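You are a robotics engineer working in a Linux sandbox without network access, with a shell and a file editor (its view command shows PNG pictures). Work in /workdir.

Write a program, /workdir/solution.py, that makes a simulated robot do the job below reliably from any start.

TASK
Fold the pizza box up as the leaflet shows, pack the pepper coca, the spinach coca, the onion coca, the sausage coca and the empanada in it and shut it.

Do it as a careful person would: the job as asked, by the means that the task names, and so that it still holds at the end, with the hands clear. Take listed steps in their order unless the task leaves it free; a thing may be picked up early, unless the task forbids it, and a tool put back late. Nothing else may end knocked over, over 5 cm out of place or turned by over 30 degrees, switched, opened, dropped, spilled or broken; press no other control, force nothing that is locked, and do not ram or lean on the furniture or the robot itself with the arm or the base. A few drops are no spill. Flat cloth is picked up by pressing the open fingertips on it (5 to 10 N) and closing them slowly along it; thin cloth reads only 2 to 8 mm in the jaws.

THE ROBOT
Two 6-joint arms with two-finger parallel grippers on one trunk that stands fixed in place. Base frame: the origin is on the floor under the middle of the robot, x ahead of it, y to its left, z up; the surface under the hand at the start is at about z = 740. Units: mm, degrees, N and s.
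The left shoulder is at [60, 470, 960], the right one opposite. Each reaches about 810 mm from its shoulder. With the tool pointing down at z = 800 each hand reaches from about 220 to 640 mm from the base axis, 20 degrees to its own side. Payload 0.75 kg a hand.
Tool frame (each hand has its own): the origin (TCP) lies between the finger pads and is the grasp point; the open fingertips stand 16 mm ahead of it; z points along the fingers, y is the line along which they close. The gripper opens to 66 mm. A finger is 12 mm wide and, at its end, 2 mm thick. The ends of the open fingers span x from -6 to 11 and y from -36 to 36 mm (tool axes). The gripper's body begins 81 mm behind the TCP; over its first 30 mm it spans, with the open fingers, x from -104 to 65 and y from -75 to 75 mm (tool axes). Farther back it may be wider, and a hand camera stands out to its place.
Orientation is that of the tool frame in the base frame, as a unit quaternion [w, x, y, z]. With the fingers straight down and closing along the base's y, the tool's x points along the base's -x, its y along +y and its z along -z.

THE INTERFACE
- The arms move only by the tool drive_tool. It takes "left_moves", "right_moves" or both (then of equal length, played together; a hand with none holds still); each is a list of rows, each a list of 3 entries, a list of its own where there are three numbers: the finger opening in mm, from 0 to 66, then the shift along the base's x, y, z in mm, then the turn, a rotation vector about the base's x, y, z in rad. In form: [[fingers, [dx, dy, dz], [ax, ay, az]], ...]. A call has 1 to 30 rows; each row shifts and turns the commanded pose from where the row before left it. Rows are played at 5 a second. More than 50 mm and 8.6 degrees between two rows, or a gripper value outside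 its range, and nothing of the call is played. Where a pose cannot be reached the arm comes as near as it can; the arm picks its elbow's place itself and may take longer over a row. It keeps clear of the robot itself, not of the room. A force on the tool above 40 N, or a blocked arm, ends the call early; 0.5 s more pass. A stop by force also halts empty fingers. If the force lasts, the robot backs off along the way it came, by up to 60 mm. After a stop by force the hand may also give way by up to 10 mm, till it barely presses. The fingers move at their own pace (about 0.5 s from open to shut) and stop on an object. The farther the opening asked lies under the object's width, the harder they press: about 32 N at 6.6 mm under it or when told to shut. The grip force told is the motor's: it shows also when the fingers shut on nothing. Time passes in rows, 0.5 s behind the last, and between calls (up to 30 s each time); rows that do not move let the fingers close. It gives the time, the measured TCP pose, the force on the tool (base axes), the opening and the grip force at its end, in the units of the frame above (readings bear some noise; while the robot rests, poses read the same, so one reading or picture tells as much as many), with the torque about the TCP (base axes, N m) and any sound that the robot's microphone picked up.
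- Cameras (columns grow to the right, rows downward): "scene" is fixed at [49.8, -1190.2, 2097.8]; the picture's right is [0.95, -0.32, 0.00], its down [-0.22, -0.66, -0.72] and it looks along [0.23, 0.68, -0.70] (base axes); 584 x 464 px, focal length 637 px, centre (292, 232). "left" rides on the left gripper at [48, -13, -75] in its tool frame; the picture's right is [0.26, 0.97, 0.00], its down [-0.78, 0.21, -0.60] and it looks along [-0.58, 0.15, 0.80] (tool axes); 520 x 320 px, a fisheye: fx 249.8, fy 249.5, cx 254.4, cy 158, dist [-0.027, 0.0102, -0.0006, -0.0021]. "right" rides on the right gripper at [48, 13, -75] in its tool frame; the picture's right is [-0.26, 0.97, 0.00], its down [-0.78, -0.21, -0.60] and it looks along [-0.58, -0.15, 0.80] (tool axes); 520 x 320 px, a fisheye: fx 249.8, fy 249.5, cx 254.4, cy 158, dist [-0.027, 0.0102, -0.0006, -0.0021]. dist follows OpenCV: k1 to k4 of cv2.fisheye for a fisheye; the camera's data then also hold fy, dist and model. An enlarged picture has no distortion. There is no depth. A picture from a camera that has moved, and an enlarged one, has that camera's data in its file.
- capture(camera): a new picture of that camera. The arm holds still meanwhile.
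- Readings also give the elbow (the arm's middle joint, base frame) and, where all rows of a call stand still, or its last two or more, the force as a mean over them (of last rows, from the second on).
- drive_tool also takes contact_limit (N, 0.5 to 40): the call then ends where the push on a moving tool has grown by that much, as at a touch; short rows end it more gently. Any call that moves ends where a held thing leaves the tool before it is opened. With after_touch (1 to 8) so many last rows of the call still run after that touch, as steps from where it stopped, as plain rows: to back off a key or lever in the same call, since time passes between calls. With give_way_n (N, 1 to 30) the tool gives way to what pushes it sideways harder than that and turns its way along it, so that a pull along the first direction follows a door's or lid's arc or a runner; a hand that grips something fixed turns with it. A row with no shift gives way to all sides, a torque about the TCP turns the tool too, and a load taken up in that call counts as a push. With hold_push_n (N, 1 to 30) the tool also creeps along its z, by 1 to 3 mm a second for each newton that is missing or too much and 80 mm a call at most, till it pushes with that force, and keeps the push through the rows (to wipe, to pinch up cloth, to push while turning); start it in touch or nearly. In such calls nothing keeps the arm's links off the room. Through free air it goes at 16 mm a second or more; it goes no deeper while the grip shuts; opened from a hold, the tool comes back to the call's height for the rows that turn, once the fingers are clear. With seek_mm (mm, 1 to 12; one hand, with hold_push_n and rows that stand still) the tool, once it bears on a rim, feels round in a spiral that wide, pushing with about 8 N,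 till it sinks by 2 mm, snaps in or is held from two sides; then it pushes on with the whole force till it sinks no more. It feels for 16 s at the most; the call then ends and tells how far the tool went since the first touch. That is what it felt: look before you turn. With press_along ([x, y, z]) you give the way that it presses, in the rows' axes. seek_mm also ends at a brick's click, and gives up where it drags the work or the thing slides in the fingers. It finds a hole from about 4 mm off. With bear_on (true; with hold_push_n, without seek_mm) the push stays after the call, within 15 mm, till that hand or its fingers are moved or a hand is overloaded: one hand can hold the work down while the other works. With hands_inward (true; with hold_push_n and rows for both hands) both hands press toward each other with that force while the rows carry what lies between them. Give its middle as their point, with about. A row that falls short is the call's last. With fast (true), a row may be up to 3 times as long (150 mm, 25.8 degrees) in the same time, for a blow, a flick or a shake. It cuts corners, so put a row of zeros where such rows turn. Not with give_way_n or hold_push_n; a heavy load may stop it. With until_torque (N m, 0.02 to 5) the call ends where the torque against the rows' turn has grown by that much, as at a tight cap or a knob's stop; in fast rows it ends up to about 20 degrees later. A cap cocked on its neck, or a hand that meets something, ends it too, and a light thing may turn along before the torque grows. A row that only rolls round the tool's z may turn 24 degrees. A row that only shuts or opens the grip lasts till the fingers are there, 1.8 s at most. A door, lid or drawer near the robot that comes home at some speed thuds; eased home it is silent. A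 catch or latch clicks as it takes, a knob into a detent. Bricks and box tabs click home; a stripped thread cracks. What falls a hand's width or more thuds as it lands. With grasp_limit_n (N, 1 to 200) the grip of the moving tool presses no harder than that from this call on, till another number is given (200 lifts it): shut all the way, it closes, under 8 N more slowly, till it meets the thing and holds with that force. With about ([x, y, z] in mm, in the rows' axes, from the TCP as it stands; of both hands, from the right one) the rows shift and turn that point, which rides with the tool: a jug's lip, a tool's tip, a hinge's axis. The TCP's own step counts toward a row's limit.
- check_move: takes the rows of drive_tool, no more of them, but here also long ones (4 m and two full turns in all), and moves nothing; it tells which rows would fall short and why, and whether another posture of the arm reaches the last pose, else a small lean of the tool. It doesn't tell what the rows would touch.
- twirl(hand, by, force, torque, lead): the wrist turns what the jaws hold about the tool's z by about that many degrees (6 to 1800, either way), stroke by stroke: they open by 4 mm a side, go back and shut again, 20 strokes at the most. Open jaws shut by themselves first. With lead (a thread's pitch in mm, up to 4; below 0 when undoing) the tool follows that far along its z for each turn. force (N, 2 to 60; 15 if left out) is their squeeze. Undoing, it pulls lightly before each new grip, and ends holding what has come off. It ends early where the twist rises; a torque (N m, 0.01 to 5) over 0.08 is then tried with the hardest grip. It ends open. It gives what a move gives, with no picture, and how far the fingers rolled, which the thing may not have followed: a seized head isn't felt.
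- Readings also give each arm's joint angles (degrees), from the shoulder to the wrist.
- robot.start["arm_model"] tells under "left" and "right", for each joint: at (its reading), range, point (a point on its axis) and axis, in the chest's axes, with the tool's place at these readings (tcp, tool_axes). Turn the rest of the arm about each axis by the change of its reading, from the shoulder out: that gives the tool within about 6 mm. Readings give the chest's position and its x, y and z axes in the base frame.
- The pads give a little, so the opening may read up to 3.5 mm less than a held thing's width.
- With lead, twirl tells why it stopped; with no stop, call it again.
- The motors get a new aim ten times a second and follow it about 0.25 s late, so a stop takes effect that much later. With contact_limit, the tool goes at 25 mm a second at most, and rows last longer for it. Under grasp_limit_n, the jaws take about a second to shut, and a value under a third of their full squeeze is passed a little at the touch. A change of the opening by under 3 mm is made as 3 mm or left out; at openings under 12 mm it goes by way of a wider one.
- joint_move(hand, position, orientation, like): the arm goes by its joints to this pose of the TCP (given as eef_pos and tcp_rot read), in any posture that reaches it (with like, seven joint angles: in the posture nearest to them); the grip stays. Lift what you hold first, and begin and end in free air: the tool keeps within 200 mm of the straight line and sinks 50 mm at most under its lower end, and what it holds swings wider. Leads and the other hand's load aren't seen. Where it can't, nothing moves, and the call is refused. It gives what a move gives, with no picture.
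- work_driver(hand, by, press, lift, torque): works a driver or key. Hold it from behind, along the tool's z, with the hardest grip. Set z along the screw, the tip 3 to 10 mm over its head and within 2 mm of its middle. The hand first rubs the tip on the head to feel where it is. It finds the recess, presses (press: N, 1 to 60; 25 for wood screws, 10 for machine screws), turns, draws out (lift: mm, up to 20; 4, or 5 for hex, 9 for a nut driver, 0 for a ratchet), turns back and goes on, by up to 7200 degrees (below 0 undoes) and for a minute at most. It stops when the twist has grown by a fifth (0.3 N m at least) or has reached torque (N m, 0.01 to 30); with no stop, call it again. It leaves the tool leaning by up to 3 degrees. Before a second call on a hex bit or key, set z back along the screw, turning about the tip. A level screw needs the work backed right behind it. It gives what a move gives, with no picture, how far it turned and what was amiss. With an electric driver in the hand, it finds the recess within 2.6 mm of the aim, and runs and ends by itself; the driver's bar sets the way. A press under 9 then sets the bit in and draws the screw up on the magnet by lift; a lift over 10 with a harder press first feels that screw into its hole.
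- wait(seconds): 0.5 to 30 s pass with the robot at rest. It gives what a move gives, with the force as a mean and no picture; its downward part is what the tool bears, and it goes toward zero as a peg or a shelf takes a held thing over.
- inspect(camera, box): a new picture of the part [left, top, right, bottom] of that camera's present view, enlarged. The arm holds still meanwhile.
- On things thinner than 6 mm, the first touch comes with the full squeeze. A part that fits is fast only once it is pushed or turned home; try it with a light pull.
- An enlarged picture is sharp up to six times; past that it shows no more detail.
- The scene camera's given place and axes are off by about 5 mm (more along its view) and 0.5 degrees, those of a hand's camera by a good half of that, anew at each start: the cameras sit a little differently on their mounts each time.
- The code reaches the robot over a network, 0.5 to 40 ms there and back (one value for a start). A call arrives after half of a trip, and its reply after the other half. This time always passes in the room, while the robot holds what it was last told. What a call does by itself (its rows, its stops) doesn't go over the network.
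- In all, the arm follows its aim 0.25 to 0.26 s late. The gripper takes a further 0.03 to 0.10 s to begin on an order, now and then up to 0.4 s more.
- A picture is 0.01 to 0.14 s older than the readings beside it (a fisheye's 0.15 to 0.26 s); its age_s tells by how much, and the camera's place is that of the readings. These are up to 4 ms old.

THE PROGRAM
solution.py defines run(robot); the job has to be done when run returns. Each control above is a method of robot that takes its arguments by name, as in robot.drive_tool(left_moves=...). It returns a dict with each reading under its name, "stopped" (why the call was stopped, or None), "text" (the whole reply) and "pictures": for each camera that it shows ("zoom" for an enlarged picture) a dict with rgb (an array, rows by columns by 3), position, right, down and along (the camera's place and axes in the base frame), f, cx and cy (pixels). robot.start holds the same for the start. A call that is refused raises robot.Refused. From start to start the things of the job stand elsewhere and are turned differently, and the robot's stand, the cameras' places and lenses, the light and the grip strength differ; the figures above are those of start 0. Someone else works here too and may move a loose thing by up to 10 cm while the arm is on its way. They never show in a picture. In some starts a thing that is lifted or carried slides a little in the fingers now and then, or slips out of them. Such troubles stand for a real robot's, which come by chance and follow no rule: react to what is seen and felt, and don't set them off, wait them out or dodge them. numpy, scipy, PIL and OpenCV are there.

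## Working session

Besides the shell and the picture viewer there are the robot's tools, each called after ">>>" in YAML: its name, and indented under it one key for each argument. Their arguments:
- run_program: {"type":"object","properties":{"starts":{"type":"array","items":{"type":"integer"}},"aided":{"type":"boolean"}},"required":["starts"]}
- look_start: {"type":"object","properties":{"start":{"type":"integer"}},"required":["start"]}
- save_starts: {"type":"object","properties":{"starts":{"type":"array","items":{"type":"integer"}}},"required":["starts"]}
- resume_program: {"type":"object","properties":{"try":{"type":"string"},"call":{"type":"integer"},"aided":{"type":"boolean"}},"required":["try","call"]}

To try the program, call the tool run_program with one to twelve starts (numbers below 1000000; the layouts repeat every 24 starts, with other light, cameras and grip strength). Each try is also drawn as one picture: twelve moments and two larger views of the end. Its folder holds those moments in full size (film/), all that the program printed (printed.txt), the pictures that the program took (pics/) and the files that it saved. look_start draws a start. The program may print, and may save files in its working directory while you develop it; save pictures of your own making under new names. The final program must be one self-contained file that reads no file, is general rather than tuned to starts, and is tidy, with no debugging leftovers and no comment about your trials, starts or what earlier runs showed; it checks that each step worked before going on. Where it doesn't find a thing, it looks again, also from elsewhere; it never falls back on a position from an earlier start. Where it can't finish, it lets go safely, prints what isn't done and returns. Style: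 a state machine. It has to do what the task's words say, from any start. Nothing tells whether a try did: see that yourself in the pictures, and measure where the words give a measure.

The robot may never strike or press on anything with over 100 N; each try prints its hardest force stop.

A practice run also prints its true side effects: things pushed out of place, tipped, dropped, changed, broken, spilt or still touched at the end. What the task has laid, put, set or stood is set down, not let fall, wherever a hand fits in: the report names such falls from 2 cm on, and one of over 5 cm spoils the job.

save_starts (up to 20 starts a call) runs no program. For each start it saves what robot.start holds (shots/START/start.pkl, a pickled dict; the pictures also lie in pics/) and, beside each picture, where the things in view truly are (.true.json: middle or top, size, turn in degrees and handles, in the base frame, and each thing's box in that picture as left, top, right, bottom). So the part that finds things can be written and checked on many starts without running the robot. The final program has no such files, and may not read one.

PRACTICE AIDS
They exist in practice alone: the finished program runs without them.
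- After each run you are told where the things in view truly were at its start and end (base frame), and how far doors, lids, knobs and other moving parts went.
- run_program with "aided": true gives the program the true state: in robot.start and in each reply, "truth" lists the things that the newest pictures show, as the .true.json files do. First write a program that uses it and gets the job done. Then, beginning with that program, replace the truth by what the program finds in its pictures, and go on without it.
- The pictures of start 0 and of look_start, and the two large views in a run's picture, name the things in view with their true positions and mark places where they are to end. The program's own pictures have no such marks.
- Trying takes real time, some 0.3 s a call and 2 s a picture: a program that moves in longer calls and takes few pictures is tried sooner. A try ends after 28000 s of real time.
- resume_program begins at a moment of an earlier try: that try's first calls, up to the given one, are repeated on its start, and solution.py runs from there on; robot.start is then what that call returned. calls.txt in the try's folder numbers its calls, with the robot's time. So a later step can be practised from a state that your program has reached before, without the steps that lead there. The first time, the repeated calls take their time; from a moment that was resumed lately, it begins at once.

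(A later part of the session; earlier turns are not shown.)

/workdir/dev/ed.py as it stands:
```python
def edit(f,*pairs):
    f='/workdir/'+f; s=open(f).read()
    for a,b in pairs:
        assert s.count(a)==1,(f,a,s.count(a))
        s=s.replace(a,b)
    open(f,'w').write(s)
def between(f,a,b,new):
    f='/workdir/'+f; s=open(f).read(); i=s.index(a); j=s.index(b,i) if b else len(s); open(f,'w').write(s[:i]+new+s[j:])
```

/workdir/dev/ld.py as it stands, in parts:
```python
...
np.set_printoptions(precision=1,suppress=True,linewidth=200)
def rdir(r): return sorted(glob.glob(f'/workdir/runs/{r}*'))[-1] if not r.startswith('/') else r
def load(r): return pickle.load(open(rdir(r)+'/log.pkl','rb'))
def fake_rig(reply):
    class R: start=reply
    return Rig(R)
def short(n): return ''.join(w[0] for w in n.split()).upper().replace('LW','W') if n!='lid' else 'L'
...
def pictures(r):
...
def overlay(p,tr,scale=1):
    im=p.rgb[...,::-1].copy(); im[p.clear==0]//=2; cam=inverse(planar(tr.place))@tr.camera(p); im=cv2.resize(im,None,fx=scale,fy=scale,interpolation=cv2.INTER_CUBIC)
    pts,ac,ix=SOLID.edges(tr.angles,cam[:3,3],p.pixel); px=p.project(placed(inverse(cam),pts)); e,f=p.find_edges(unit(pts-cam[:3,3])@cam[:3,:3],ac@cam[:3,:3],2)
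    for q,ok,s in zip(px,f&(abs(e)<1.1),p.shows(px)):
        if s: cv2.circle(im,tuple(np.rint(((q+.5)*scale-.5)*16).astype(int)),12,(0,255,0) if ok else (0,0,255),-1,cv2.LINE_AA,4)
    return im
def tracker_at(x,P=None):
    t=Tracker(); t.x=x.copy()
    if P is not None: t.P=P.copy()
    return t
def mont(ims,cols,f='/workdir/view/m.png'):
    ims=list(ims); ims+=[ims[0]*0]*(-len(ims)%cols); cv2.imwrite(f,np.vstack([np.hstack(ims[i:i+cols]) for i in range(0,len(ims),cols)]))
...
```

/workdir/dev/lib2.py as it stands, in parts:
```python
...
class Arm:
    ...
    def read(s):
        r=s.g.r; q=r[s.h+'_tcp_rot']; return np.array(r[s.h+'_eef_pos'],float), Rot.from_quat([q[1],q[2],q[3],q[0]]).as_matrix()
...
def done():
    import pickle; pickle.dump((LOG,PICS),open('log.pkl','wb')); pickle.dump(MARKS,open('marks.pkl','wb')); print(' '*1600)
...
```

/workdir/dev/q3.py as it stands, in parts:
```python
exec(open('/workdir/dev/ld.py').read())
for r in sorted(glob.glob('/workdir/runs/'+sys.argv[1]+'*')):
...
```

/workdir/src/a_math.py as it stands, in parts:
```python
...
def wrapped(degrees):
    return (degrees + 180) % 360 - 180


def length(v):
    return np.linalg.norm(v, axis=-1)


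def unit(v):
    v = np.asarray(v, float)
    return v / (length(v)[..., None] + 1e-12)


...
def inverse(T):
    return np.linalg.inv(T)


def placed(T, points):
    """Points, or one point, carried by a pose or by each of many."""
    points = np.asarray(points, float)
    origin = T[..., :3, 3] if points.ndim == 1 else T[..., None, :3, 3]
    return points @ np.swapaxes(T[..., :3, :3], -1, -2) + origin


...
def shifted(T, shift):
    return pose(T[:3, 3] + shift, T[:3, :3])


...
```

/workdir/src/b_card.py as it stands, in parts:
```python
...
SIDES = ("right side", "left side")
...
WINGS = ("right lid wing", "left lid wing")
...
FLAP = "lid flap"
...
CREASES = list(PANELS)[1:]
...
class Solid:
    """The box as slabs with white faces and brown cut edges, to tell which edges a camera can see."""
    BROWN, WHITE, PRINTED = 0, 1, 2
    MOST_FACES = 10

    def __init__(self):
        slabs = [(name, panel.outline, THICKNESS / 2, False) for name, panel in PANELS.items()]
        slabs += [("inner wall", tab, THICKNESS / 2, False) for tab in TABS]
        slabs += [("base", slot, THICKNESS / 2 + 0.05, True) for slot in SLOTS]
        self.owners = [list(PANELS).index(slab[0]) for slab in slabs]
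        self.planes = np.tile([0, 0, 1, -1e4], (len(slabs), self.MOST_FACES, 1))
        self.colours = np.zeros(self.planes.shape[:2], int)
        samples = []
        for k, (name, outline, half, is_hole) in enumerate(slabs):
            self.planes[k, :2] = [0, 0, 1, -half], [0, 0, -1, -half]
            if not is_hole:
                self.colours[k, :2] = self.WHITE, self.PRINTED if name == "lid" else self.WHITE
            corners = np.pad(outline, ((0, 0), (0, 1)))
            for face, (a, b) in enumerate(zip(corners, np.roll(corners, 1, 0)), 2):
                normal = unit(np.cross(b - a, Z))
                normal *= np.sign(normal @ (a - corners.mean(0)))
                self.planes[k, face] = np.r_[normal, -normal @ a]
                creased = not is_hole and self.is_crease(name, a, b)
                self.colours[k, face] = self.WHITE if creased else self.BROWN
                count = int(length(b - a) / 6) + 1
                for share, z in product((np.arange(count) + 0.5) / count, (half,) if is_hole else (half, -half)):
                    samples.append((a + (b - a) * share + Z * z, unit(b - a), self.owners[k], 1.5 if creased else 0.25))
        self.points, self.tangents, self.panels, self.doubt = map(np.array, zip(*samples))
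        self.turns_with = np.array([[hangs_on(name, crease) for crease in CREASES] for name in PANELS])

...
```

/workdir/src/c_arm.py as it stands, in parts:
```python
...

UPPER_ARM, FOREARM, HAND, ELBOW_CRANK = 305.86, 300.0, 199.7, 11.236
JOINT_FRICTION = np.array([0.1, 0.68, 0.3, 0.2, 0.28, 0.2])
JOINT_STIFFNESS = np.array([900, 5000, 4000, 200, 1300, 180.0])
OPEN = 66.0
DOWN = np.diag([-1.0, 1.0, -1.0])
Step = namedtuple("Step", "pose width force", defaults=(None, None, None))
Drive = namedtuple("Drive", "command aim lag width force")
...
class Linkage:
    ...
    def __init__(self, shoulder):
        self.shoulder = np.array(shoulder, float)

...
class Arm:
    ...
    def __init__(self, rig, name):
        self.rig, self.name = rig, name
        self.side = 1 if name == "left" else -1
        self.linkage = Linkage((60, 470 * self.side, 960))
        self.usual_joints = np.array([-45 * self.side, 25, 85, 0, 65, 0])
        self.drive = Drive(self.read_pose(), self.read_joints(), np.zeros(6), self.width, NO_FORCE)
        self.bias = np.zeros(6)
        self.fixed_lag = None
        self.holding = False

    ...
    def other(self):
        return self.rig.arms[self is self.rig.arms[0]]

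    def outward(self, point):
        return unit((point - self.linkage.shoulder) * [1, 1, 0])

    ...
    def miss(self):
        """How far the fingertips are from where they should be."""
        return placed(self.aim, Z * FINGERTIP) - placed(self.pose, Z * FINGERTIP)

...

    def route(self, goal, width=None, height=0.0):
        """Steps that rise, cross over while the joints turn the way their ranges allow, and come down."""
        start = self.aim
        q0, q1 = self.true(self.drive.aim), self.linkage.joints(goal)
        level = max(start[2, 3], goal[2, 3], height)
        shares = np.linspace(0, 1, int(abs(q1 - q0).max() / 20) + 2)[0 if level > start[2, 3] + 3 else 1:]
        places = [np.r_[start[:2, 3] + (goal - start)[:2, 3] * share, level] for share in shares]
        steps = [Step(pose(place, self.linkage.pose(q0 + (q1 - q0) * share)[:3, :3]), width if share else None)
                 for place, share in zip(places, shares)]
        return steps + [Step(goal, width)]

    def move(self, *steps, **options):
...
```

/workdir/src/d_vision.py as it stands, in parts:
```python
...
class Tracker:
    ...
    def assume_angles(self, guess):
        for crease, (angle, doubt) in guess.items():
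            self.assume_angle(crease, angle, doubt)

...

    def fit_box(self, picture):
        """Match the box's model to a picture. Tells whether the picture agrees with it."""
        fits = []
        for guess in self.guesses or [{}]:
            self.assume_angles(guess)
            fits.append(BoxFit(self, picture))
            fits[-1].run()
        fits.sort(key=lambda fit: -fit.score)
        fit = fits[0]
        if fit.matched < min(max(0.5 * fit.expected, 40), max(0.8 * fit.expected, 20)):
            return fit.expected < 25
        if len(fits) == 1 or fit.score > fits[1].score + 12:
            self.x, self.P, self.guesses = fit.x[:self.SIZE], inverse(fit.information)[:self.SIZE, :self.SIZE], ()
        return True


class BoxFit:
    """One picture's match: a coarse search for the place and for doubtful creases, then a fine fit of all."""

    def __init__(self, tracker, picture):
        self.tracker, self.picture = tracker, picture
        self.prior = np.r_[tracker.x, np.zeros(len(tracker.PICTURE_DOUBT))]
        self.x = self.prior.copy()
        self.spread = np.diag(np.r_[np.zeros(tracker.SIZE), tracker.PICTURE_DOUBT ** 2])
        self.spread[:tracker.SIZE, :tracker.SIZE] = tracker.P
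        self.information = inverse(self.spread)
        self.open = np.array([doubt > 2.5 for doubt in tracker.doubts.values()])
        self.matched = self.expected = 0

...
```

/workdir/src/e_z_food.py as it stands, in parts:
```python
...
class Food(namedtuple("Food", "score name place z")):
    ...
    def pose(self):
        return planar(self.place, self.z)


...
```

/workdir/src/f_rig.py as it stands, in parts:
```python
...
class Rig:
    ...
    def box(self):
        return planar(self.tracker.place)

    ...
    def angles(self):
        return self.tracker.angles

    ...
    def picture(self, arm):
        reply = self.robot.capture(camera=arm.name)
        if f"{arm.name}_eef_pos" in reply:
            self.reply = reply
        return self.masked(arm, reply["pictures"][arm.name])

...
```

```bash
cd /workdir; python3 - <<'E'
exec(open('dev/ed.py').read())
edit('dev/ld.py',("def rdir(r): return sorted","def rdir(r): return f'/workdir/runs/{r}' if glob.glob(f'/workdir/runs/{r}') else sorted"))
E
cat > dev/q4.py <<'E'
exec(open('/workdir/dev/ld.py').read())
ims=[]; want=list(map(int,sys.argv[2:]))
for k,p in pictures(sys.argv[1]):
    if k['n'] in want:
        tr=tracker_at(k['x']); ims.append(overlay(p,tr,1)); A=k['truth'][1]
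        print(k['n'],k['ok'],k['where'],' '.join(f"{short(n)}={v:.0f}~{s:.0f}({A.get(n,0):.0f})" for (n,v),s in zip(tr.angles.items(),k['sd'][39:]) if abs(v-A.get(n,0))>2 or s>2))
mont(ims,2)
E
python3 - <<'E'
exec(open('/workdir/dev/ld.py').read())
L,K=load('084_start0'); print([(k['n'],k['ok'],k['where'][:14]) for k in K if k['n']>570])
E
```

```text
[(581, False, 'carry:2193'), (581, False, 'carry:2195'), (587, True, 'look:1232<insp'), (601, True, 'carry:2193'), (607, True, 'look:1232<insp'), (620, False, 'carry:2193'), (620, False, 'carry:2195'), (626, True, 'look:1232<insp'), (639, True, 'carry:2193'), (645, True, 'look:1232<insp'), (648, True, 'look:1232<sigh'), (658, False, 'look:1232<take'), (682, True, 'look:1232<insp'), (685, True, 'look:1232<insp'), (687, True, 'look:1232<insp'), (689, True, 'look:1232<insp'), (691, True, 'look:1232<sigh'), (700, False, 'look:1232<take'), (723, True, 'look:1232<insp'), (726, True, 'look:1232<insp'), (728, True, 'look:1232<insp'), (730, True, 'look:1232<insp'), (732, True, 'look:1232<insp'), (734, True, 'look:1232<insp'), (736, True, 'look:1232<insp')]
```

```bash
cd /workdir; python3 dev/q4.py 084_start0 581 626 648 658 682 685 687 689
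```

```text
581 False carry:2193 WT=78~2(81) IW=100~2(98) RFE=81~1(90) LFE=84~1(90)
581 False carry:2195 WT=78~2(81) IW=100~2(98) RFE=81~1(90) LFE=84~1(90)
626 True look:1232<inspect<perform WT=78~2(81) IW=100~2(98) RFE=81~1(90) LFE=84~1(90)
648 True look:1232<sight<take WT=78~2(81) IW=100~2(98) RFE=81~1(90) LFE=84~1(90)
658 False look:1232<take WT=78~2(81) IW=100~2(98) L=64~5(61) LF=64~3(64) RFE=81~1(90) LFE=84~1(90)
682 True look:1232<inspect<perform WT=78~2(81) IW=100~2(98) L=55~14(94) LF=62~10(86) RFE=81~1(90) RBE=97~0(90) LFE=84~1(90) LBE=98~1(91)
685 True look:1232<inspect<perform WT=78~2(81) IW=100~2(98) L=55~14(94) LF=62~10(86) RFE=81~1(90) RBE=97~0(90) LFE=84~1(90) LBE=98~1(91)
687 True look:1232<inspect<perform WT=78~2(81) IW=100~2(98) L=90~2(94) LF=65~6(86) RFE=81~1(90) RBE=97~0(90) LFE=84~1(90) LBE=98~1(91)
689 True look:1232<inspect<perform WT=78~2(81) IW=100~2(98) L=88~1(94) LF=71~2(86) RFE=81~1(90) RBE=97~0(90) LFE=84~1(90) LBE=98~1(91)
```

View /workdir/view/m.png

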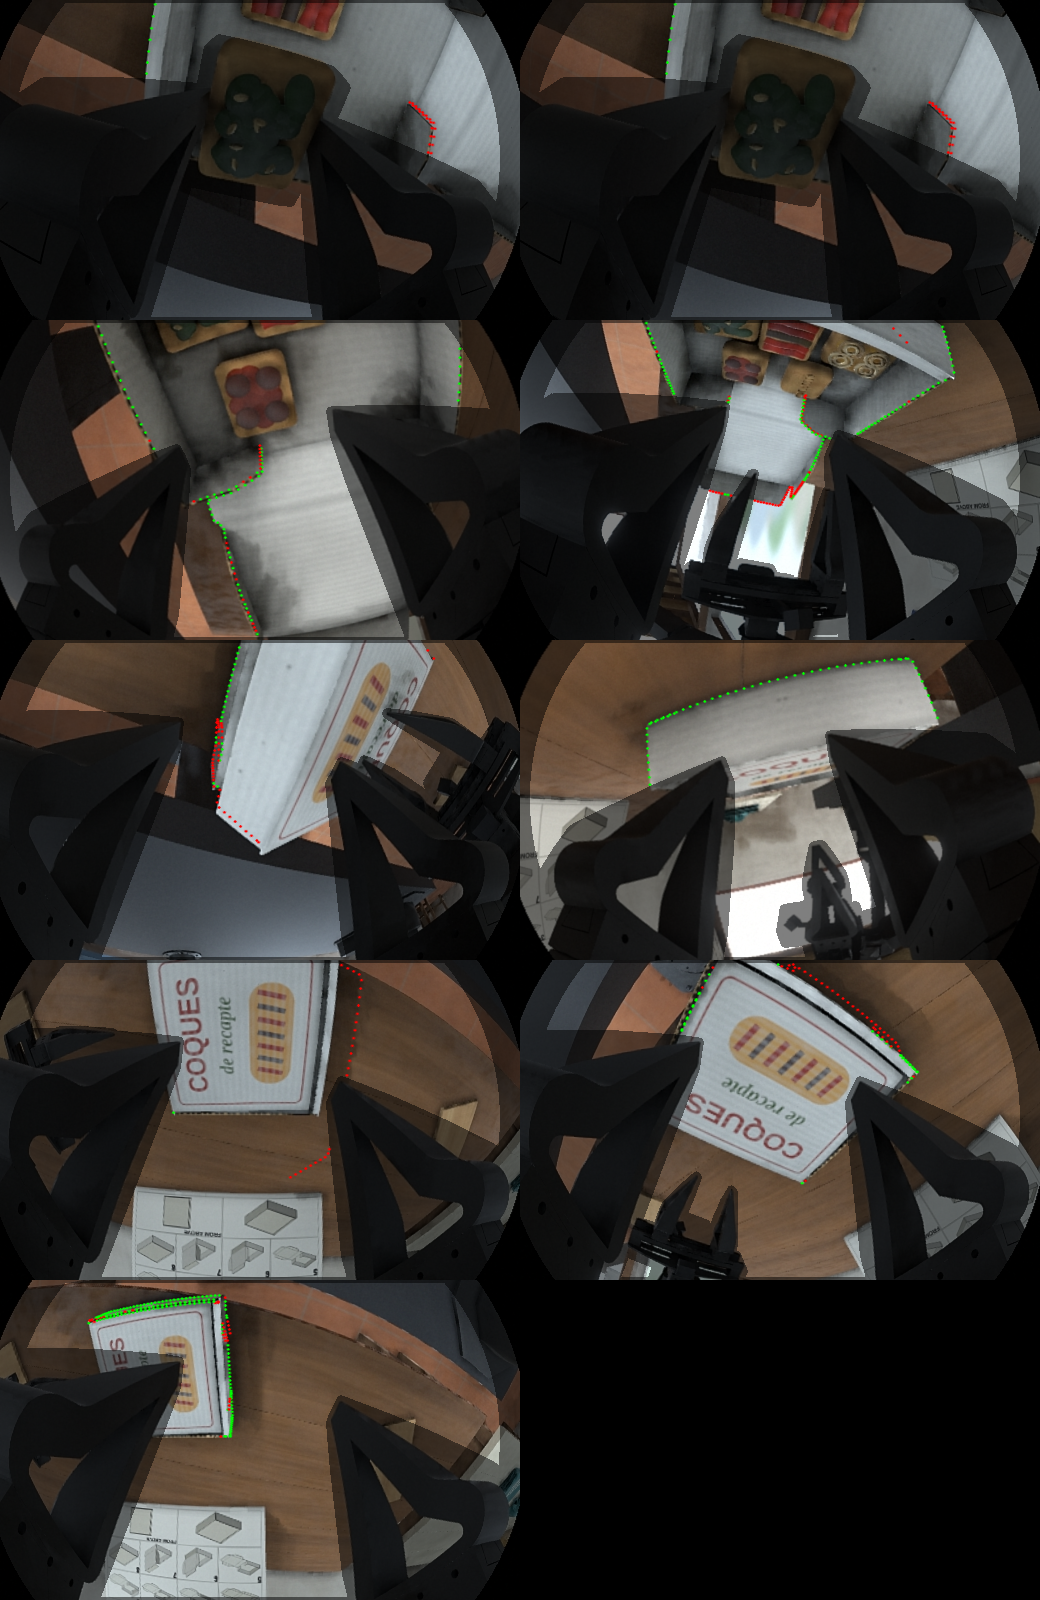

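```bash
cd /workdir; python3 dev/tr.py 084_start21 461 482 RW,LW | cut -c1-170; python3 dev/tr.py 084_start3 77 101 RW,LW | cut -c1-170; python3 dev/tr.py 084_start0 439 450 LF | cut -c1-170
```

```text
464 hover:1409 t1213 box 391 58 179 RW=89 |l [100 39 70] miss[0 0 0] ff[0 0 0] F[-1 1 1] w30 G0
465 hover:1411 t1214 box 391 58 179 RW=89 |l [102 38 64] miss[0 0 0] ff[0 0 0] F[2 -2 1] w30 G0
466 take:1535 t1215 box 391 58 179 RW=89 |l [102 40 31] miss[-1 0 -1] ff[0 0 0] F[-1 0 2] w30 G0
467 take:1536 t1216 box 390 58 179 RW=89 |l [102 40 30] miss[-1 0 0] ff[0 0 0] F[2 -3 5] w2 G22
468 t1218 box 389 59 179 RW=89 |l [103 43 30] miss[-2 -3 0] ff[0 0 0] F[0 1 9] w2 G22
469 let_go:1543 t1220 box 389 59 179 RW=89
474 hover:1409 t1232 box 389 59 179 RW=89 |l [99 39 66] miss[0 0 0] ff[0 0 0] F[-1 0 2] w30 G0
475 take:1535 t1233 box 389 59 179 RW=89 |l [101 39 30] miss[-1 1 0] ff[0 0 0] F[-1 0 2] w30 G0
476 take:1536 t1234 box 388 59 179 RW=89 |l [102 39 29] miss[-1 1 1] ff[0 0 0] F[-1 2 8] w2 G22
477 t1236 box 389 59 180 RW=89 |l [104 40 29] miss[-3 0 0] ff[0 0 0] F[3 -5 1] w2 G22
478 let_go:1543 t1238 box 389 59 180 RW=89
79 hover:1409 t147 box 374 23 -180 LW=0 |r [-111 244 11] miss[0 0 0] ff[0 0 0] F[3 1 2] w66 G0
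80 t149 box 374 23 -180 LW=0 |r [-110 244 3] miss[0 0 -2] ff[0 0 -12] F[-3 -3 17] w66 G0
81 t151 box 374 23 180 LW=0 |r [-108 245 3] miss[0 -2 0] ff[2 0 -20] F[-9 -4 12] w57 G4
82 t152 box 374 23 180 LW=0 |r [-108 245 3] miss[0 -2 0] ff[2 0 -32] F[-13 -6 22] w57 G4
83 t154 box 373 22 180 LW=3 |r [-106 247 4] miss[-2 -4 1] ff[2 0 -34] F[-16 -7 24] w57 G20
84 t155 box 372 23 179 LW=8 |r [-103 248 6] miss[-2 -5 1] ff[2 0 -34] F[-16 -6 26] w52 G13
85 t156 box 371 23 178 LW=11 |r [-101 249 7] miss[-2 -6 2] ff[2 0 -33] F[-15 -5 24] w46 G13
86 t157 box 369 24 177 LW=0 |r [-99 250 7] miss[3 2 -8] ff[0 0 0] F[3 1 3] w39 G0
87 recover:2274 t158 box 369 24 177 LW=0 |r [-100 250 7] miss[3 2 -8] ff[0 0 0] F[2 2 2] w39 G0
88 recover:2275 t159 box 369 24 177 LW=0 |r [-93 255 63] miss[0 0 0] ff[0 0 0] F[-6 -4 -3] w39 G0
93 hover:1409 t172 box 369 24 177 LW=0 |r [-109 211 10] miss[0 0 0] ff[0 0 0] F[5 4 2] w66 G0
94 hover:1411 t172 box 369 24 177 LW=0 |r [-107 209 11] miss[0 0 0] ff[0 0 0] F[5 4 1] w66 G0
95 t175 box 369 24 177 LW=0 |r [-111 206 3] miss[2 3 -2] ff[0 0 -12] F[2 0 16] w65 G0
96 t176 box 368 23 177 LW=0 |r [-108 207 3] miss[0 1 0] ff[2 0 -20] F[-10 -6 13] w58 G6
97 t178 box 368 23 177 LW=0 |r [-108 208 3] miss[0 1 0] ff[2 0 -32] F[-12 -8 25] w58 G7
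98 t178 box 368 23 177 LW=3 |r [-107 208 4] miss[-1 0 0] ff[2 0 -33] F[-13 -7 23] w58 G22
99 t180 box 367 23 176 LW=8 |r [-105 210 6] miss[-1 -2 1] ff[2 0 -34] F[-15 -8 25] w52 G12
100 t181 box 365 24 175 LW=0 |r [-105 211 7] miss[0 1 -3] ff[0 0 0] F[1 1 1] w43 G0
101 recover:2274 t182 box 364 24 175 LW=0 |r [-105 211 7] miss[0 1 -3] ff[0 0 0] F[0 1 1] w42 G0
442 hover:1409 t1344 box 439 166 173 LF=0 |r [26 329 11] miss[0 0 0] ff[0 0 0] F[-1 -2 2] w66 G0
443 t1346 box 439 166 173 LF=0 |r [26 329 2] miss[0 -1 0] ff[0 0 -12] F[3 4 19] w66 G0
444 t1348 box 439 163 173 LF=0 |r [26 332 1] miss[0 -5 1] ff[0 -2 -20] F[1 7 22] w59 G7
445 t1349 box 439 163 173 LF=0 |r [26 332 1] miss[0 -5 1] ff[0 -2 -25] F[1 6 30] w59 G7
446 t1350 box 439 163 173 LF=3 |r [26 332 2] miss[-1 -2 1] ff[0 -2 -25] F[0 5 24] w58 G19
447 t1352 box 439 163 173 LF=8 |r [26 334 4] miss[-1 -3 2] ff[0 -2 -29] F[0 7 26] w53 G13
448 t1353 box 439 163 173 LF=12 |r [26 335 5] miss[-1 -2 2] ff[0 -2 -32] F[-1 9 28] w50 G22
449 t1354 box 440 170 173 LF=0 |r [25 337 6] miss[8 8 4] ff[0 0 0] F[-2 -2 4] w49 G0
450 recover:2274 t1354 box 440 170 173 LF=0 |r [25 337 6] miss[8 8 4] ff[0 0 0] F[-2 -2 4] w49 G0
```

```bash
cd /workdir; python3 dev/tr.py 084_start0 391 409 LW | cut -c1-170 | head -14;  python3 dev/tr.py 084_start0 374 388 LW | cut -c1-170 | tail -9; python3 dev/tr.py 084_start12 262 276 FW,WT,IW,RS,LS | cut -c1-170
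```

```text
393 take:1445 t1162 box 442 168 163 LW=90 |l [49 182 6] miss[-2 1 0] ff[0 0 -17] F[-1 8 31] w66 G0
396 hover:1409 t1170 box 442 168 163 LW=90 |r [-78 289 56] miss[0 0 0] ff[0 0 0] F[-1 -1 3] w60 G0
397 hover:1409 t1171 box 443 168 163 LW=90 |r [-76 288 35] miss[0 0 0] ff[0 0 0] F[-1 -1 2] w60 G0
398 t1172 box 443 168 163 LW=90 |r [-69 287 33] miss[-1 1 3] ff[0 0 0] F[-4 -7 -3] w60 G0
399 t1176 box 443 168 163 LW=90 |r [-24 288 7] miss[-14 0 5] ff[1 0 -6] F[-1 0 3] w60 G0
400 t1177 box 443 168 163 LW=90 |r [-28 289 11] miss[-11 -1 6] ff[1 0 -6] F[0 1 -3] w60 G0
401 t1178 box 443 168 163 LW=90 |r [-30 289 12] miss[-10 -1 7] ff[1 0 -6] F[-1 0 -4] w60 G0
402 t1179 box 443 168 163 LW=90 |r [-30 289 13] miss[-11 -1 7] ff[1 0 -6] F[0 -1 -3] w60 G0
403 t1180 box 443 168 163 LW=90 |r [-31 289 14] miss[-11 -1 8] ff[1 0 -6] F[1 -1 -4] w60 G0
404 t1181 box 443 168 163 LW=90 |r [-31 289 15] miss[-11 -1 7] ff[1 0 -6] F[-2 -4 -4] w60 G0
405 wait:1188 t1211 box 443 168 163 LW=90
406 wait:1188 t1227 box 443 168 163 LW=90
407 t1229 box 443 168 163 LW=80 |r [-64 288 36] miss[-3 0 0] ff[0 0 0] F[4 8 1] w60 G0
408 t1231 box 443 168 163 LW=73
380 t1100 box 442 170 163 LW=164 |r [-25 270 18] miss[-15 2 1] ff[3 0 -6] F[-1 -2 5] w60 G0
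381 t1101 box 442 170 163 LW=161 |r [-26 271 20] miss[-16 1 3] ff[3 0 -6] F[1 -1 -1] w60 G0
382 t1102 box 442 170 163 LW=160 |r [-27 271 21] miss[-17 1 4] ff[3 0 -6] F[1 0 -2] w60 G0
383 t1103 box 442 170 163 LW=158 |r [-28 272 22] miss[-18 0 5] ff[3 0 -6] F[0 -1 -1] w60 G0
384 t1104 box 442 170 163 LW=154 |r [-30 272 24] miss[-16 0 4] ff[3 0 -6] F[1 0 0] w60 G0
385 wait:1188 t1134 box 442 171 163 LW=144
386 wait:1188 t1150 box 441 171 163 LW=142
387 t1152 box 441 171 163 LW=90 |r [-70 274 37] miss[-1 -2 0] ff[0 0 0] F[4 5 1] w60 G0
388 t1154 box 441 171 163 LW=90
262 hover:1409 t729 box 422 -40 150 IW=1 WT=-0 FW=0 LS=87 |l [27 -187 31] miss[0 0 0] ff[0 0 0] F[-1 0 2] w60 G0
263 raise_wall:1844 t730 box 422 -40 150 IW=1 WT=-0 FW=0 LS=87 |l [26 -185 20] miss[-1 0 1] ff[0 0 0] F[8 0 2] w60 G0
264 raise_wall:1847 t731 box 422 -44 150 /10 IW=1 WT=-0 FW=0 LS=77 |r [-101 53 68] miss[-2 -3 7] ff[0 0 0] F[-1 -2 -5] w2 G33
265 raise_wall:1848 t733 box 422 -44 150 /10 IW=1 WT=-0 FW=0 LS=77 |l [25 -166 18] miss[0 6 3] ff[0 0 0] F[-9 -1 -1] w60 G0
266 hold_upright:183 t735 box 422 -44 150 IW=2 WT=2 FW=5 LS=91 |r [-101 53 29] miss[0 -3 0] ff[0 0 -14] F[-3 -9 9] w2 G33
267 raise_wall:1850 t740 box 420 -46 151 IW=1 WT=1 FW=28 LS=92
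271 hover:1409 t744 box 420 -46 151 IW=1 WT=1 FW=28 LS=92 |l [24 -215 63] miss[0 0 0] ff[0 0 0] F[-1 -1 2] w34 G0
272 hover:1411 t746 box 420 -46 151 IW=1 WT=1 FW=28 LS=92 |l [25 -215 54] miss[0 0 0] ff[0 0 0] F[8 0 1] w34 G0
273 roll:1866 t752 box 419 -50 151 RS=84 IW=3 WT=4 FW=79 LS=92
274 roll:1866 t753 box 420 -50 151 RS=84 IW=3 WT=5 FW=78 LS=92 |l [22 -85 16] miss[3 5 -4] ff[0 0 -1] F[0 0 13] w26 G6
275 squeeze:1874 t754 box 420 -51 151 RS=84 IW=-2 WT=-3 FW=88 LS=92 |l [20 -88 17] miss[5 8 -7] ff[0 0 0] F[-3 1 14] w2 G33
276 squeeze:1877 t756 box 420 -51 151 RS=84 IW=-2 WT=-3 FW=88 LS=92 |l [20 -88 17] miss[5 8 -7] ff[0 0 -9] F[-7 0 21] w3 G7
```

```bash
cd /workdir; cat > dev/q5.py <<'E'
exec(open('/workdir/dev/ld.py').read())
rig=fake_rig(pickle.load(open('/workdir/shots/0/start.pkl','rb')))
for r in sorted(glob.glob('/workdir/runs/'+sys.argv[1]+'*')):
    L,K=load(r)
    for i,l in enumerate(L):
        if l['what']=='wait' and L[i-1]['what']!='wait':
            j=i-1
            while L[j]['where']=='' or L[j]['where'].startswith('perform'): j-=1
            seq=L[j+1:i]
            if len(seq)<3 or 'drive' not in seq[-1]: continue
            A=seq[-1]['truth'][1]; A0=L[j]['truth'][1]; n=max(A,key=lambda n:A[n]-A0.get(n,0))
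            if n not in SIDES+WINGS: n=max(WINGS,key=lambda n:0) if l['n']>280 else n
            if 'ear' in n: continue
            out=[]
            for s in (seq[0],seq[1],seq[-1]):
                rig.reply=s['r']; rig.tracker.x=s['x']; arm=rig.arms[list(s['drive'])[0]=='right']; arm.drive=Drive(*s['drive'][arm.name]); B=inverse(rig.box)@arm.pose
                tips=[placed(B,[7.5,y,16]) for y in(30,-30)]; t=max(tips,key=lambda p:abs(p[0])); h=101.5 if t[1]<100 else 97
                n=(SIDES if t[1]<100 else WINGS)[int(t[0]<0)]; d=h-abs(t[0]); ms=(rig.box[:3,:3].T@arm.miss())
                out.append(f"{s['truth'][1].get(n,0):.0f}{'' if n in s['truth'][2] else '?'} in{d:.0f} z{t[2]:.0f} r{np.hypot(d,t[2]-1.5):.0f} over{ms[0]*np.sign(t[0]):.0f}")
            rad=abs(arm.outward(arm.pose[:3,3])@rig.box[:3,0])
            print(r[-7:],l['n'],short(n),arm.name[0],f"v{t[1]:.0f} rad{rad:.1f}",' > '.join(out),'rest',round(L[min(i+8,len(L)-1)]['truth'][1].get(n,0)))
E
python3 dev/q5.py 084
```

```text
_start0 103 RS l v-70 rad0.6 74 in-13 z38 r39 over1 > 138 in30 z29 r41 over1 > 145 in33 z26 r41 over0 rest 88
_start0 124 LS l v-62 rad0.7 16 in-45 z3 r45 over3 > 128 in32 z33 r45 over3 > 139 in37 z28 r46 over2 rest 85
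_start0 147 LS l v-31 rad0.7 85 in-3 z35 r34 over2 > 137 in29 z27 r39 over1 > 145 in34 z23 r40 over-4 rest 96
_start0 341 RW l v199 rad0.7 10 in-40 z1 r40 over1 > 161 in32 z13 r34 over4 > 153 in29 z16 r32 over6 rest 87
_start0 364 RW l v201 rad0.8 87 in-4 z32 r30 over-1 > 172 in34 z8 r35 over4 > 172 in33 z8 r33 over5 rest 102
_start0 385 LW r v279 rad0.4 10 in-40 z1 r40 over0 > 164 in43 z14 r45 over15 > 154 in38 z20 r42 over16 rest 90
_start0 405 LW r v280 rad0.4 90 in-1 z30 r28 over1 > 90 in44 z3 r44 over14 > 90 in37 z11 r38 over11 rest 73
_start0 433 LW r v278 rad0.6 76 in-10 z28 r29 over2 > 172 in41 z8 r42 over12 > 168 in39 z11 r40 over10 rest 99
_start0 512 RW r v147 rad0.4 102 in-20 z37 r41 over3 > 106 in-22 z37 r42 over1 > 106 in-20 z159 r159 over3 rest 102
_start0 679 LS l v-66 rad0.3 98? in67 z34 r74 over-0 > 90? in97 z114 r148 over0 > 90? in97 z49 r108 over1 rest 90
_start0 720 LS l v-67 rad0.3 98 in65 z34 r72 over-2 > 90? in96 z98 r136 over-1 > 90? in98 z49 r109 over2 rest 90
start12 91 RS r v71 rad0.9 8 in-50 z1 r50 over-1 > 135 in31 z27 r40 over2 > 139 in33 z26 r41 over2 rest 83
start12 113 RS r v66 rad1.0 83 in-10 z39 r39 over-2 > 136 in29 z29 r40 over0 > 148 in36 z23 r41 over-2 rest 95
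start12 133 LS l v-59 rad0.3 14 in-46 z0 r46 over2 > 138 in35 z32 r46 over6 > 142 in37 z29 r46 over4 rest 88
start14 102 RS r v-63 rad0.7 14 in-48 z2 r48 over1 > 132 in31 z32 r43 over3 > 141 in36 z27 r44 over-0 rest 86
start14 119 LS l v69 rad0.7 13 in-46 z2 r46 over2 > 136 in34 z30 r44 over5 > 138 in35 z29 r45 over5 rest 84
start14 138 LS r v-70 rad0.6 84 in-8 z41 r40 over-0 > 140 in33 z29 r44 over4 > 149 in38 z24 r44 over3 rest 95
start14 473 RW l v274 rad0.6 11 in-40 z1 r40 over1 > 170 in46 z11 r47 over18 > 146 in41 z21 r46 over27 rest 69
start14 494 RW l v275 rad0.6 75 in-11 z27 r27 over3 > 88 in44 z11 r45 over17 > 88 in37 z19 r41 over15 rest 70
start14 518 RW l v272 rad0.6 73 in-11 z26 r27 over2 > 168 in42 z12 r43 over14 > 154 in34 z20 r39 over16 rest 94
start14 538 LW l v284 rad0.5 18 in-37 z-4 r37 over2 > 171 in28 z7 r28 over0 > 163 in27 z11 r28 over2 rest 93
start14 616 LW l v159 rad0.4 93 in-28 z31 r41 over-0 > 94 in-28 z30 r40 over0 > 94 in-30 z152 r154 over-2 rest 93
start16 105 RS r v70 rad0.9 8 in-48 z2 r48 over1 > 93 in23 z25 r33 over-6 > 106 in27 z22 r34 over-5 rest 67
start16 124 RS r v35 rad0.9 67 in-18 z37 r40 over0 > 137 in30 z30 r41 over1 > 144 in34 z27 r42 over0 rest 87
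start16 142 LS l v-63 rad0.1 13 in-47 z2 r47 over1 > 137 in34 z32 r46 over5 > 142 in37 z30 r46 over3 rest 88
start18 103 RS l v-70 rad0.7 83 in-8 z39 r38 over-1 > 140 in31 z29 r41 over2 > 148 in35 z25 r42 over1 rest 94
start18 123 LS l v-64 rad0.8 12 in-47 z0 r47 over2 > 134 in33 z30 r44 over5 > 138 in35 z28 r44 over2 rest 83
start18 146 LS l v-28 rad0.7 83 in-10 z37 r37 over-2 > 137 in31 z30 r42 over3 > 144 in36 z26 r43 over-2 rest 94
start21 149 RS l v-64 rad0.8 14 in-47 z2 r47 over1 > 137 in28 z29 r39 over-1 > 143 in31 z26 r39 over-1 rest 87
start21 169 RS l v-36 rad0.8 87 in-6 z40 r39 over-1 > 142 in33 z28 r42 over4 > 150 in37 z24 r43 over2 rest 95
start21 187 LS r v58 rad0.4 10 in-48 z2 r48 over2 > 136 in37 z33 r49 over8 > 139 in38 z31 r48 over6 rest 84
start21 210 LS r v61 rad0.3 84 in-4 z38 r37 over1 > 138 in32 z31 r44 over4 > 147 in37 z25 r44 over-1 rest 96
start21 283 RS l v46 rad0.8 92 in-46 z39 r59 over-1 > 90 in-45 z38 r58 over-1 > 89 in-20 z39 r42 over2 rest 91
start21 299 LS r v41 rad0.4 0 in-54 z38 r65 over3 > 0 in-55 z36 r65 over2 > 89 in-15 z36 r38 over4 rest 91
start21 455 RW r v285 rad0.8 14 in-40 z1 r40 over-0 > 161 in30 z13 r32 over2 > 155 in28 z16 r32 over2 rest 89
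start21 519 RW r v285 rad0.8 88 in-3 z31 r29 over-1 > 172 in32 z7 r32 over2 > 168 in31 z9 r32 over2 rest 98
start21 537 LW r v278 rad0.8 7 in-40 z1 r40 over1 > 160 in33 z14 r35 over6 > 154 in32 z18 r36 over7 rest 88
start21 575 LW r v281 rad0.8 88 in-3 z30 r29 over-0 > 172 in34 z7 r34 over4 > 172 in34 z8 r35 over5 rest 102
start21 649 RW r v149 rad0.6 98 in-26 z35 r42 over-0 > 98 in-26 z34 r42 over-0 > 98 in-25 z154 r155 over0 rest 98
_start4 125 RW r v279 rad0.8 12 in-40 z3 r40 over1 > 157 in32 z16 r35 over4 > 153 in30 z17 r34 over4 rest 88
_start4 187 LW r v280 rad0.8 15 in-39 z0 r39 over0 > 159 in33 z15 r36 over5 > 154 in32 z18 r36 over6 rest 88
_start4 221 LW r v275 rad0.8 88 in-4 z29 r28 over-2 > 172 in35 z8 r36 over5 > 172 in36 z8 r36 over6 rest 102
_start4 281 RW r v150 rad0.5 103 in-21 z37 r41 over2 > 105 in-21 z37 r41 over2 > 105 in-20 z156 r156 over3 rest 104
_start5 130 RS r v70 rad0.7 8 in-49 z4 r49 over0 > 137 in36 z34 r48 over7 > 142 in39 z32 r49 over7 rest 86
_start5 151 RS r v72 rad0.7 86 in-6 z41 r40 over-0 > 143 in34 z29 r44 over5 > 158 in40 z20 r44 over5 rest 95
_start5 170 LS l v-61 rad0.6 13 in-48 z1 r48 over-0 > 134 in32 z29 r42 over3 > 137 in34 z27 r43 over1 rest 82
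_start5 194 LS l v-61 rad0.6 82 in-6 z38 r37 over1 > 137 in32 z31 r43 over3 > 146 in36 z26 r43 over-2 rest 96
_start5 316 RS r v48 rad0.5 1 in-32 z40 r50 over1 > 1 in-33 z38 r49 over0 > 88 in-21 z34 r39 over1 rest 88
_start5 343 RS l v50 rad0.6 90 in-45 z38 r58 over0 > 89 in-45 z36 r57 over1 > 87 in-22 z40 r44 over-0 rest 91
_start5 378 LS r v41 rad0.6 0 in-55 z38 r66 over1 > 0 in-55 z37 r65 over1 > 84 in-19 z37 r40 over1 rest 88
_start8 159 RS l v-37 rad1.0 19 in-46 z5 r46 over1 > 124 in31 z29 r42 over2 > 130 in34 z27 r42 over3 rest 80
_start8 180 RS l v-65 rad1.0 80 in-14 z39 r40 over-3 > 138 in28 z28 r39 over-1 > 160 in37 z16 r40 over-1 rest 96
_start8 196 LS r v67 rad0.3 8 in-48 z3 r48 over2 > 136 in35 z31 r46 over6 > 137 in36 z31 r46 over6 rest 83
_start8 218 LS r v65 rad0.3 83 in-7 z42 r42 over-1 > 140 in37 z35 r50 over8 > 151 in43 z27 r50 over5 rest 96
_start8 327 RS r v46 rad1.0 92 in-45 z39 r59 over0 > 92 in-46 z38 r59 over-1 > 87 in-18 z36 r39 over3 rest 90
_start8 343 LS r v43 rad1.0 1 in-56 z40 r68 over1 > 1 in-56 z39 r68 over1 > 86 in-15 z38 r40 over4 rest 88
```

```bash
cd /workdir; cp -r src /workdir/dev/src_084; python3 - <<'E'
exec(open('dev/ed.py').read())
# ---- card: the lid's outer face is white at its border
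edit('src/b_card.py',
("    BROWN, WHITE, PRINTED = 0, 1, 2\n","    BROWN, WHITE = 0, 1\n"),
("""            if not is_hole:
                self.colours[k, :2] = self.WHITE, self.PRINTED if name == "lid" else self.WHITE
""","""            self.colours[k, :2] = self.BROWN if is_hole else self.WHITE
"""))
# ---- arm: routes stay within reach
edit('src/c_arm.py',
("UPPER_ARM, FOREARM, HAND, ELBOW_CRANK = 305.86, 300.0, 199.7, 11.236\n","UPPER_ARM, FOREARM, HAND, ELBOW_CRANK = 305.86, 300.0, 199.7, 11.236\nWRIST_REACH = 592.0\n"),
("""        self.usual_joints =""","""        self.parking = pose((290, 450 * self.side, 990), DOWN)
        self.usual_joints ="""),
("""    def route(self, goal, width=None, height=0.0):""","""    def within_reach(self, T):
        \"\"\"A pose, drawn in toward the shoulder as far as it takes.\"\"\"
        wrist = placed(T, -HAND * Z) - self.linkage.shoulder
        beyond = length(wrist[:2]) - np.sqrt(max(WRIST_REACH ** 2 - wrist[2] ** 2, 0))
        return shifted(T, -max(beyond, 0) * unit(wrist * [1, 1, 0]))

    def route(self, goal, width=None, height=0.0):"""),
("""        steps = [Step(pose(place, self.linkage.pose(q0 + (q1 - q0) * share)[:3, :3]), width if share else None)
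                 for place, share in zip(places, shares)]
        return steps + [Step(goal, width)]
""","""        poses = [pose(place, self.linkage.pose(q0 + (q1 - q0) * share)[:3, :3]) for place, share in zip(places, shares)]
        return [Step(self.within_reach(T), width if share else None) for T, share in zip(poses, shares)] + [Step(goal, width)]
"""))
# ---- tracker
edit('src/d_vision.py',
("""    def fit_box(self, picture):
        \"\"\"Match the box's model to a picture. Tells whether the picture agrees with it.\"\"\"
        fits = []
        for guess in self.guesses or [{}]:
            self.assume_angles(guess)
            fits.append(BoxFit(self, picture))
            fits[-1].run()
        fits.sort(key=lambda fit: -fit.score)
        fit = fits[0]
        if fit.matched < min(max(0.5 * fit.expected, 40), max(0.8 * fit.expected, 20)):
            return fit.expected < 25
        if len(fits) == 1 or fit.score > fits[1].score + 12:
            self.x, self.P, self.guesses = fit.x[:self.SIZE], inverse(fit.information)[:self.SIZE, :self.SIZE], ()
        return True
""","""    def possible_angles(self):
        \"\"\"The states that the box may be in, as far as is known.\"\"\"
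        angles, doubts = self.angles, self.doubts
        for guess, sign in product(self.guesses or [{}], (-1.5, 0, 1.5)):
            states = {**{name: (angles[name], doubts[name]) for name in CREASES}, **guess}
            yield {name: angle + sign * doubt for name, (angle, doubt) in states.items()}

    def fit_box(self, picture):
        \"\"\"Match the box's model to a picture. Tells whether the picture agrees with it.\"\"\"
        fits = []
        for guess in self.guesses or [{}]:
            self.assume_angles(guess)
            fits.append(BoxFit(self, picture, guess))
            fits[-1].run()
        fit = max(fits, key=lambda fit: fit.score)
        self.assume_angles(fit.guess)
        if fit.matched < min(max(0.5 * fit.expected, 40), max(0.8 * fit.expected, 20)):
            return fit.expected < 25
        close = [other for other in fits if other.score > fit.score - 12]
        if all(abs(other.x - fit.x)[self.ANGLES].max() < 10 for other in close):
            self.x, self.P, self.guesses = fit.x[:self.SIZE], inverse(fit.information)[:self.SIZE, :self.SIZE], ()
        return True
"""),
("""    def __init__(self, tracker, picture):
        self.tracker, self.picture = tracker, picture
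""","""    def __init__(self, tracker, picture, guess):
        self.tracker, self.picture, self.guess = tracker, picture, guess
"""))
E
cat > dev/refit.py <<'E'
"refit logged looks with the present code: python3 dev/refit.py run n n n"
exec(open('/workdir/dev/ld.py').read())
ims=[]; want=list(map(int,sys.argv[2:])); done=set()
for k,p in pictures(sys.argv[1]):
    if k['n'] in want and k['n'] not in done:
        done.add(k['n']); tr=tracker_at(k['x0'],k['P0']); tr.guesses=k['g0']; A=k['truth'][1]; fits=[]
        run0=BoxFit.run
        def run(s): run0(s); fits.append(f"{s.matched}/{s.expected}")
        BoxFit.run=run; ok=tr.fit_box(p); BoxFit.run=run0; ims.append(overlay(p,tr,1))
        print(k['n'],ok,fits,len(tr.guesses),k['where'][-14:],wrapped(tr.place-k['truth'][0][:3]),' '.join(f"{short(n)}={v:.0f}~{tr.doubts[n]:.0f}({A.get(n,0):.0f})" for n,v in tr.angles.items() if n in('back wall','lid',FLAP) or abs(v-A.get(n,0))>3 and 'ear' not in n))
mont(ims,2)
E
python3 dev/refit.py 084_start0 658 682 685 687 689 700 723 726 728 730 732 734 736
```

```text
658 True ['98/122'] 0 look:1232<take [-0.2 -2.4 -0.3] BW=91~1(91) L=61~1(61) LF=62~2(64)
682 True ['60/80', '69/82'] 0 nspect<perform [ 0.1 -2.7 -0.5] BW=87~1(88) L=54~1(94) LF=62~10(86)
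685 True ['122/141'] 0 nspect<perform [-0.1 -3.6 -0.8] WT=78~2(81) BW=87~1(88) L=90~1(94) LF=62~10(86)
687 True ['80/134'] 0 nspect<perform [ 1.  -2.7 -1.2] BW=87~1(88) L=90~2(94) LF=65~8(86)
689 True ['195/228'] 0 nspect<perform [ 1.3 -3.8 -0.6] BW=88~1(88) L=88~1(94) LF=72~1(86)
700 True ['65/110'] 0 look:1232<take [-1.4 -3.9 -1.1] WT=78~2(81) BW=90~1(88) L=68~2(94) LF=71~4(86)
723 True ['64/84', '34/34'] 2 nspect<perform [  3.3 -11.6  -0.7] WT=78~2(81) BW=88~2(88) L=93~2(94) LF=85~2(85)
726 True ['107/112', '53/62'] 0 nspect<perform [-0.9 -3.8 -1.4] WT=78~2(81) BW=88~1(88) L=93~2(94) LF=85~2(85)
728 True ['100/116'] 0 nspect<perform [ 0.8 -3.3 -1.4] WT=78~2(81) BW=88~1(88) L=93~2(94) LF=85~2(85)
730 True ['199/235'] 0 nspect<perform [ 0.5 -3.2 -1.2] WT=78~2(81) BW=88~1(88) L=93~2(94) LF=85~2(85)
732 True ['97/107'] 0 nspect<perform [ 0.7 -3.  -1.2] WT=78~2(81) BW=88~1(88) L=93~2(94) LF=85~2(85)
734 True ['97/128'] 0 nspect<perform [ 0.5 -2.8 -1.1] WT=78~2(81) BW=88~1(88) L=93~2(94) LF=85~2(85)
736 True ['190/217'] 0 nspect<perform [ 0.6 -2.9 -1.2] WT=78~2(81) BW=88~1(88) L=92~1(94) LF=85~2(85)
```

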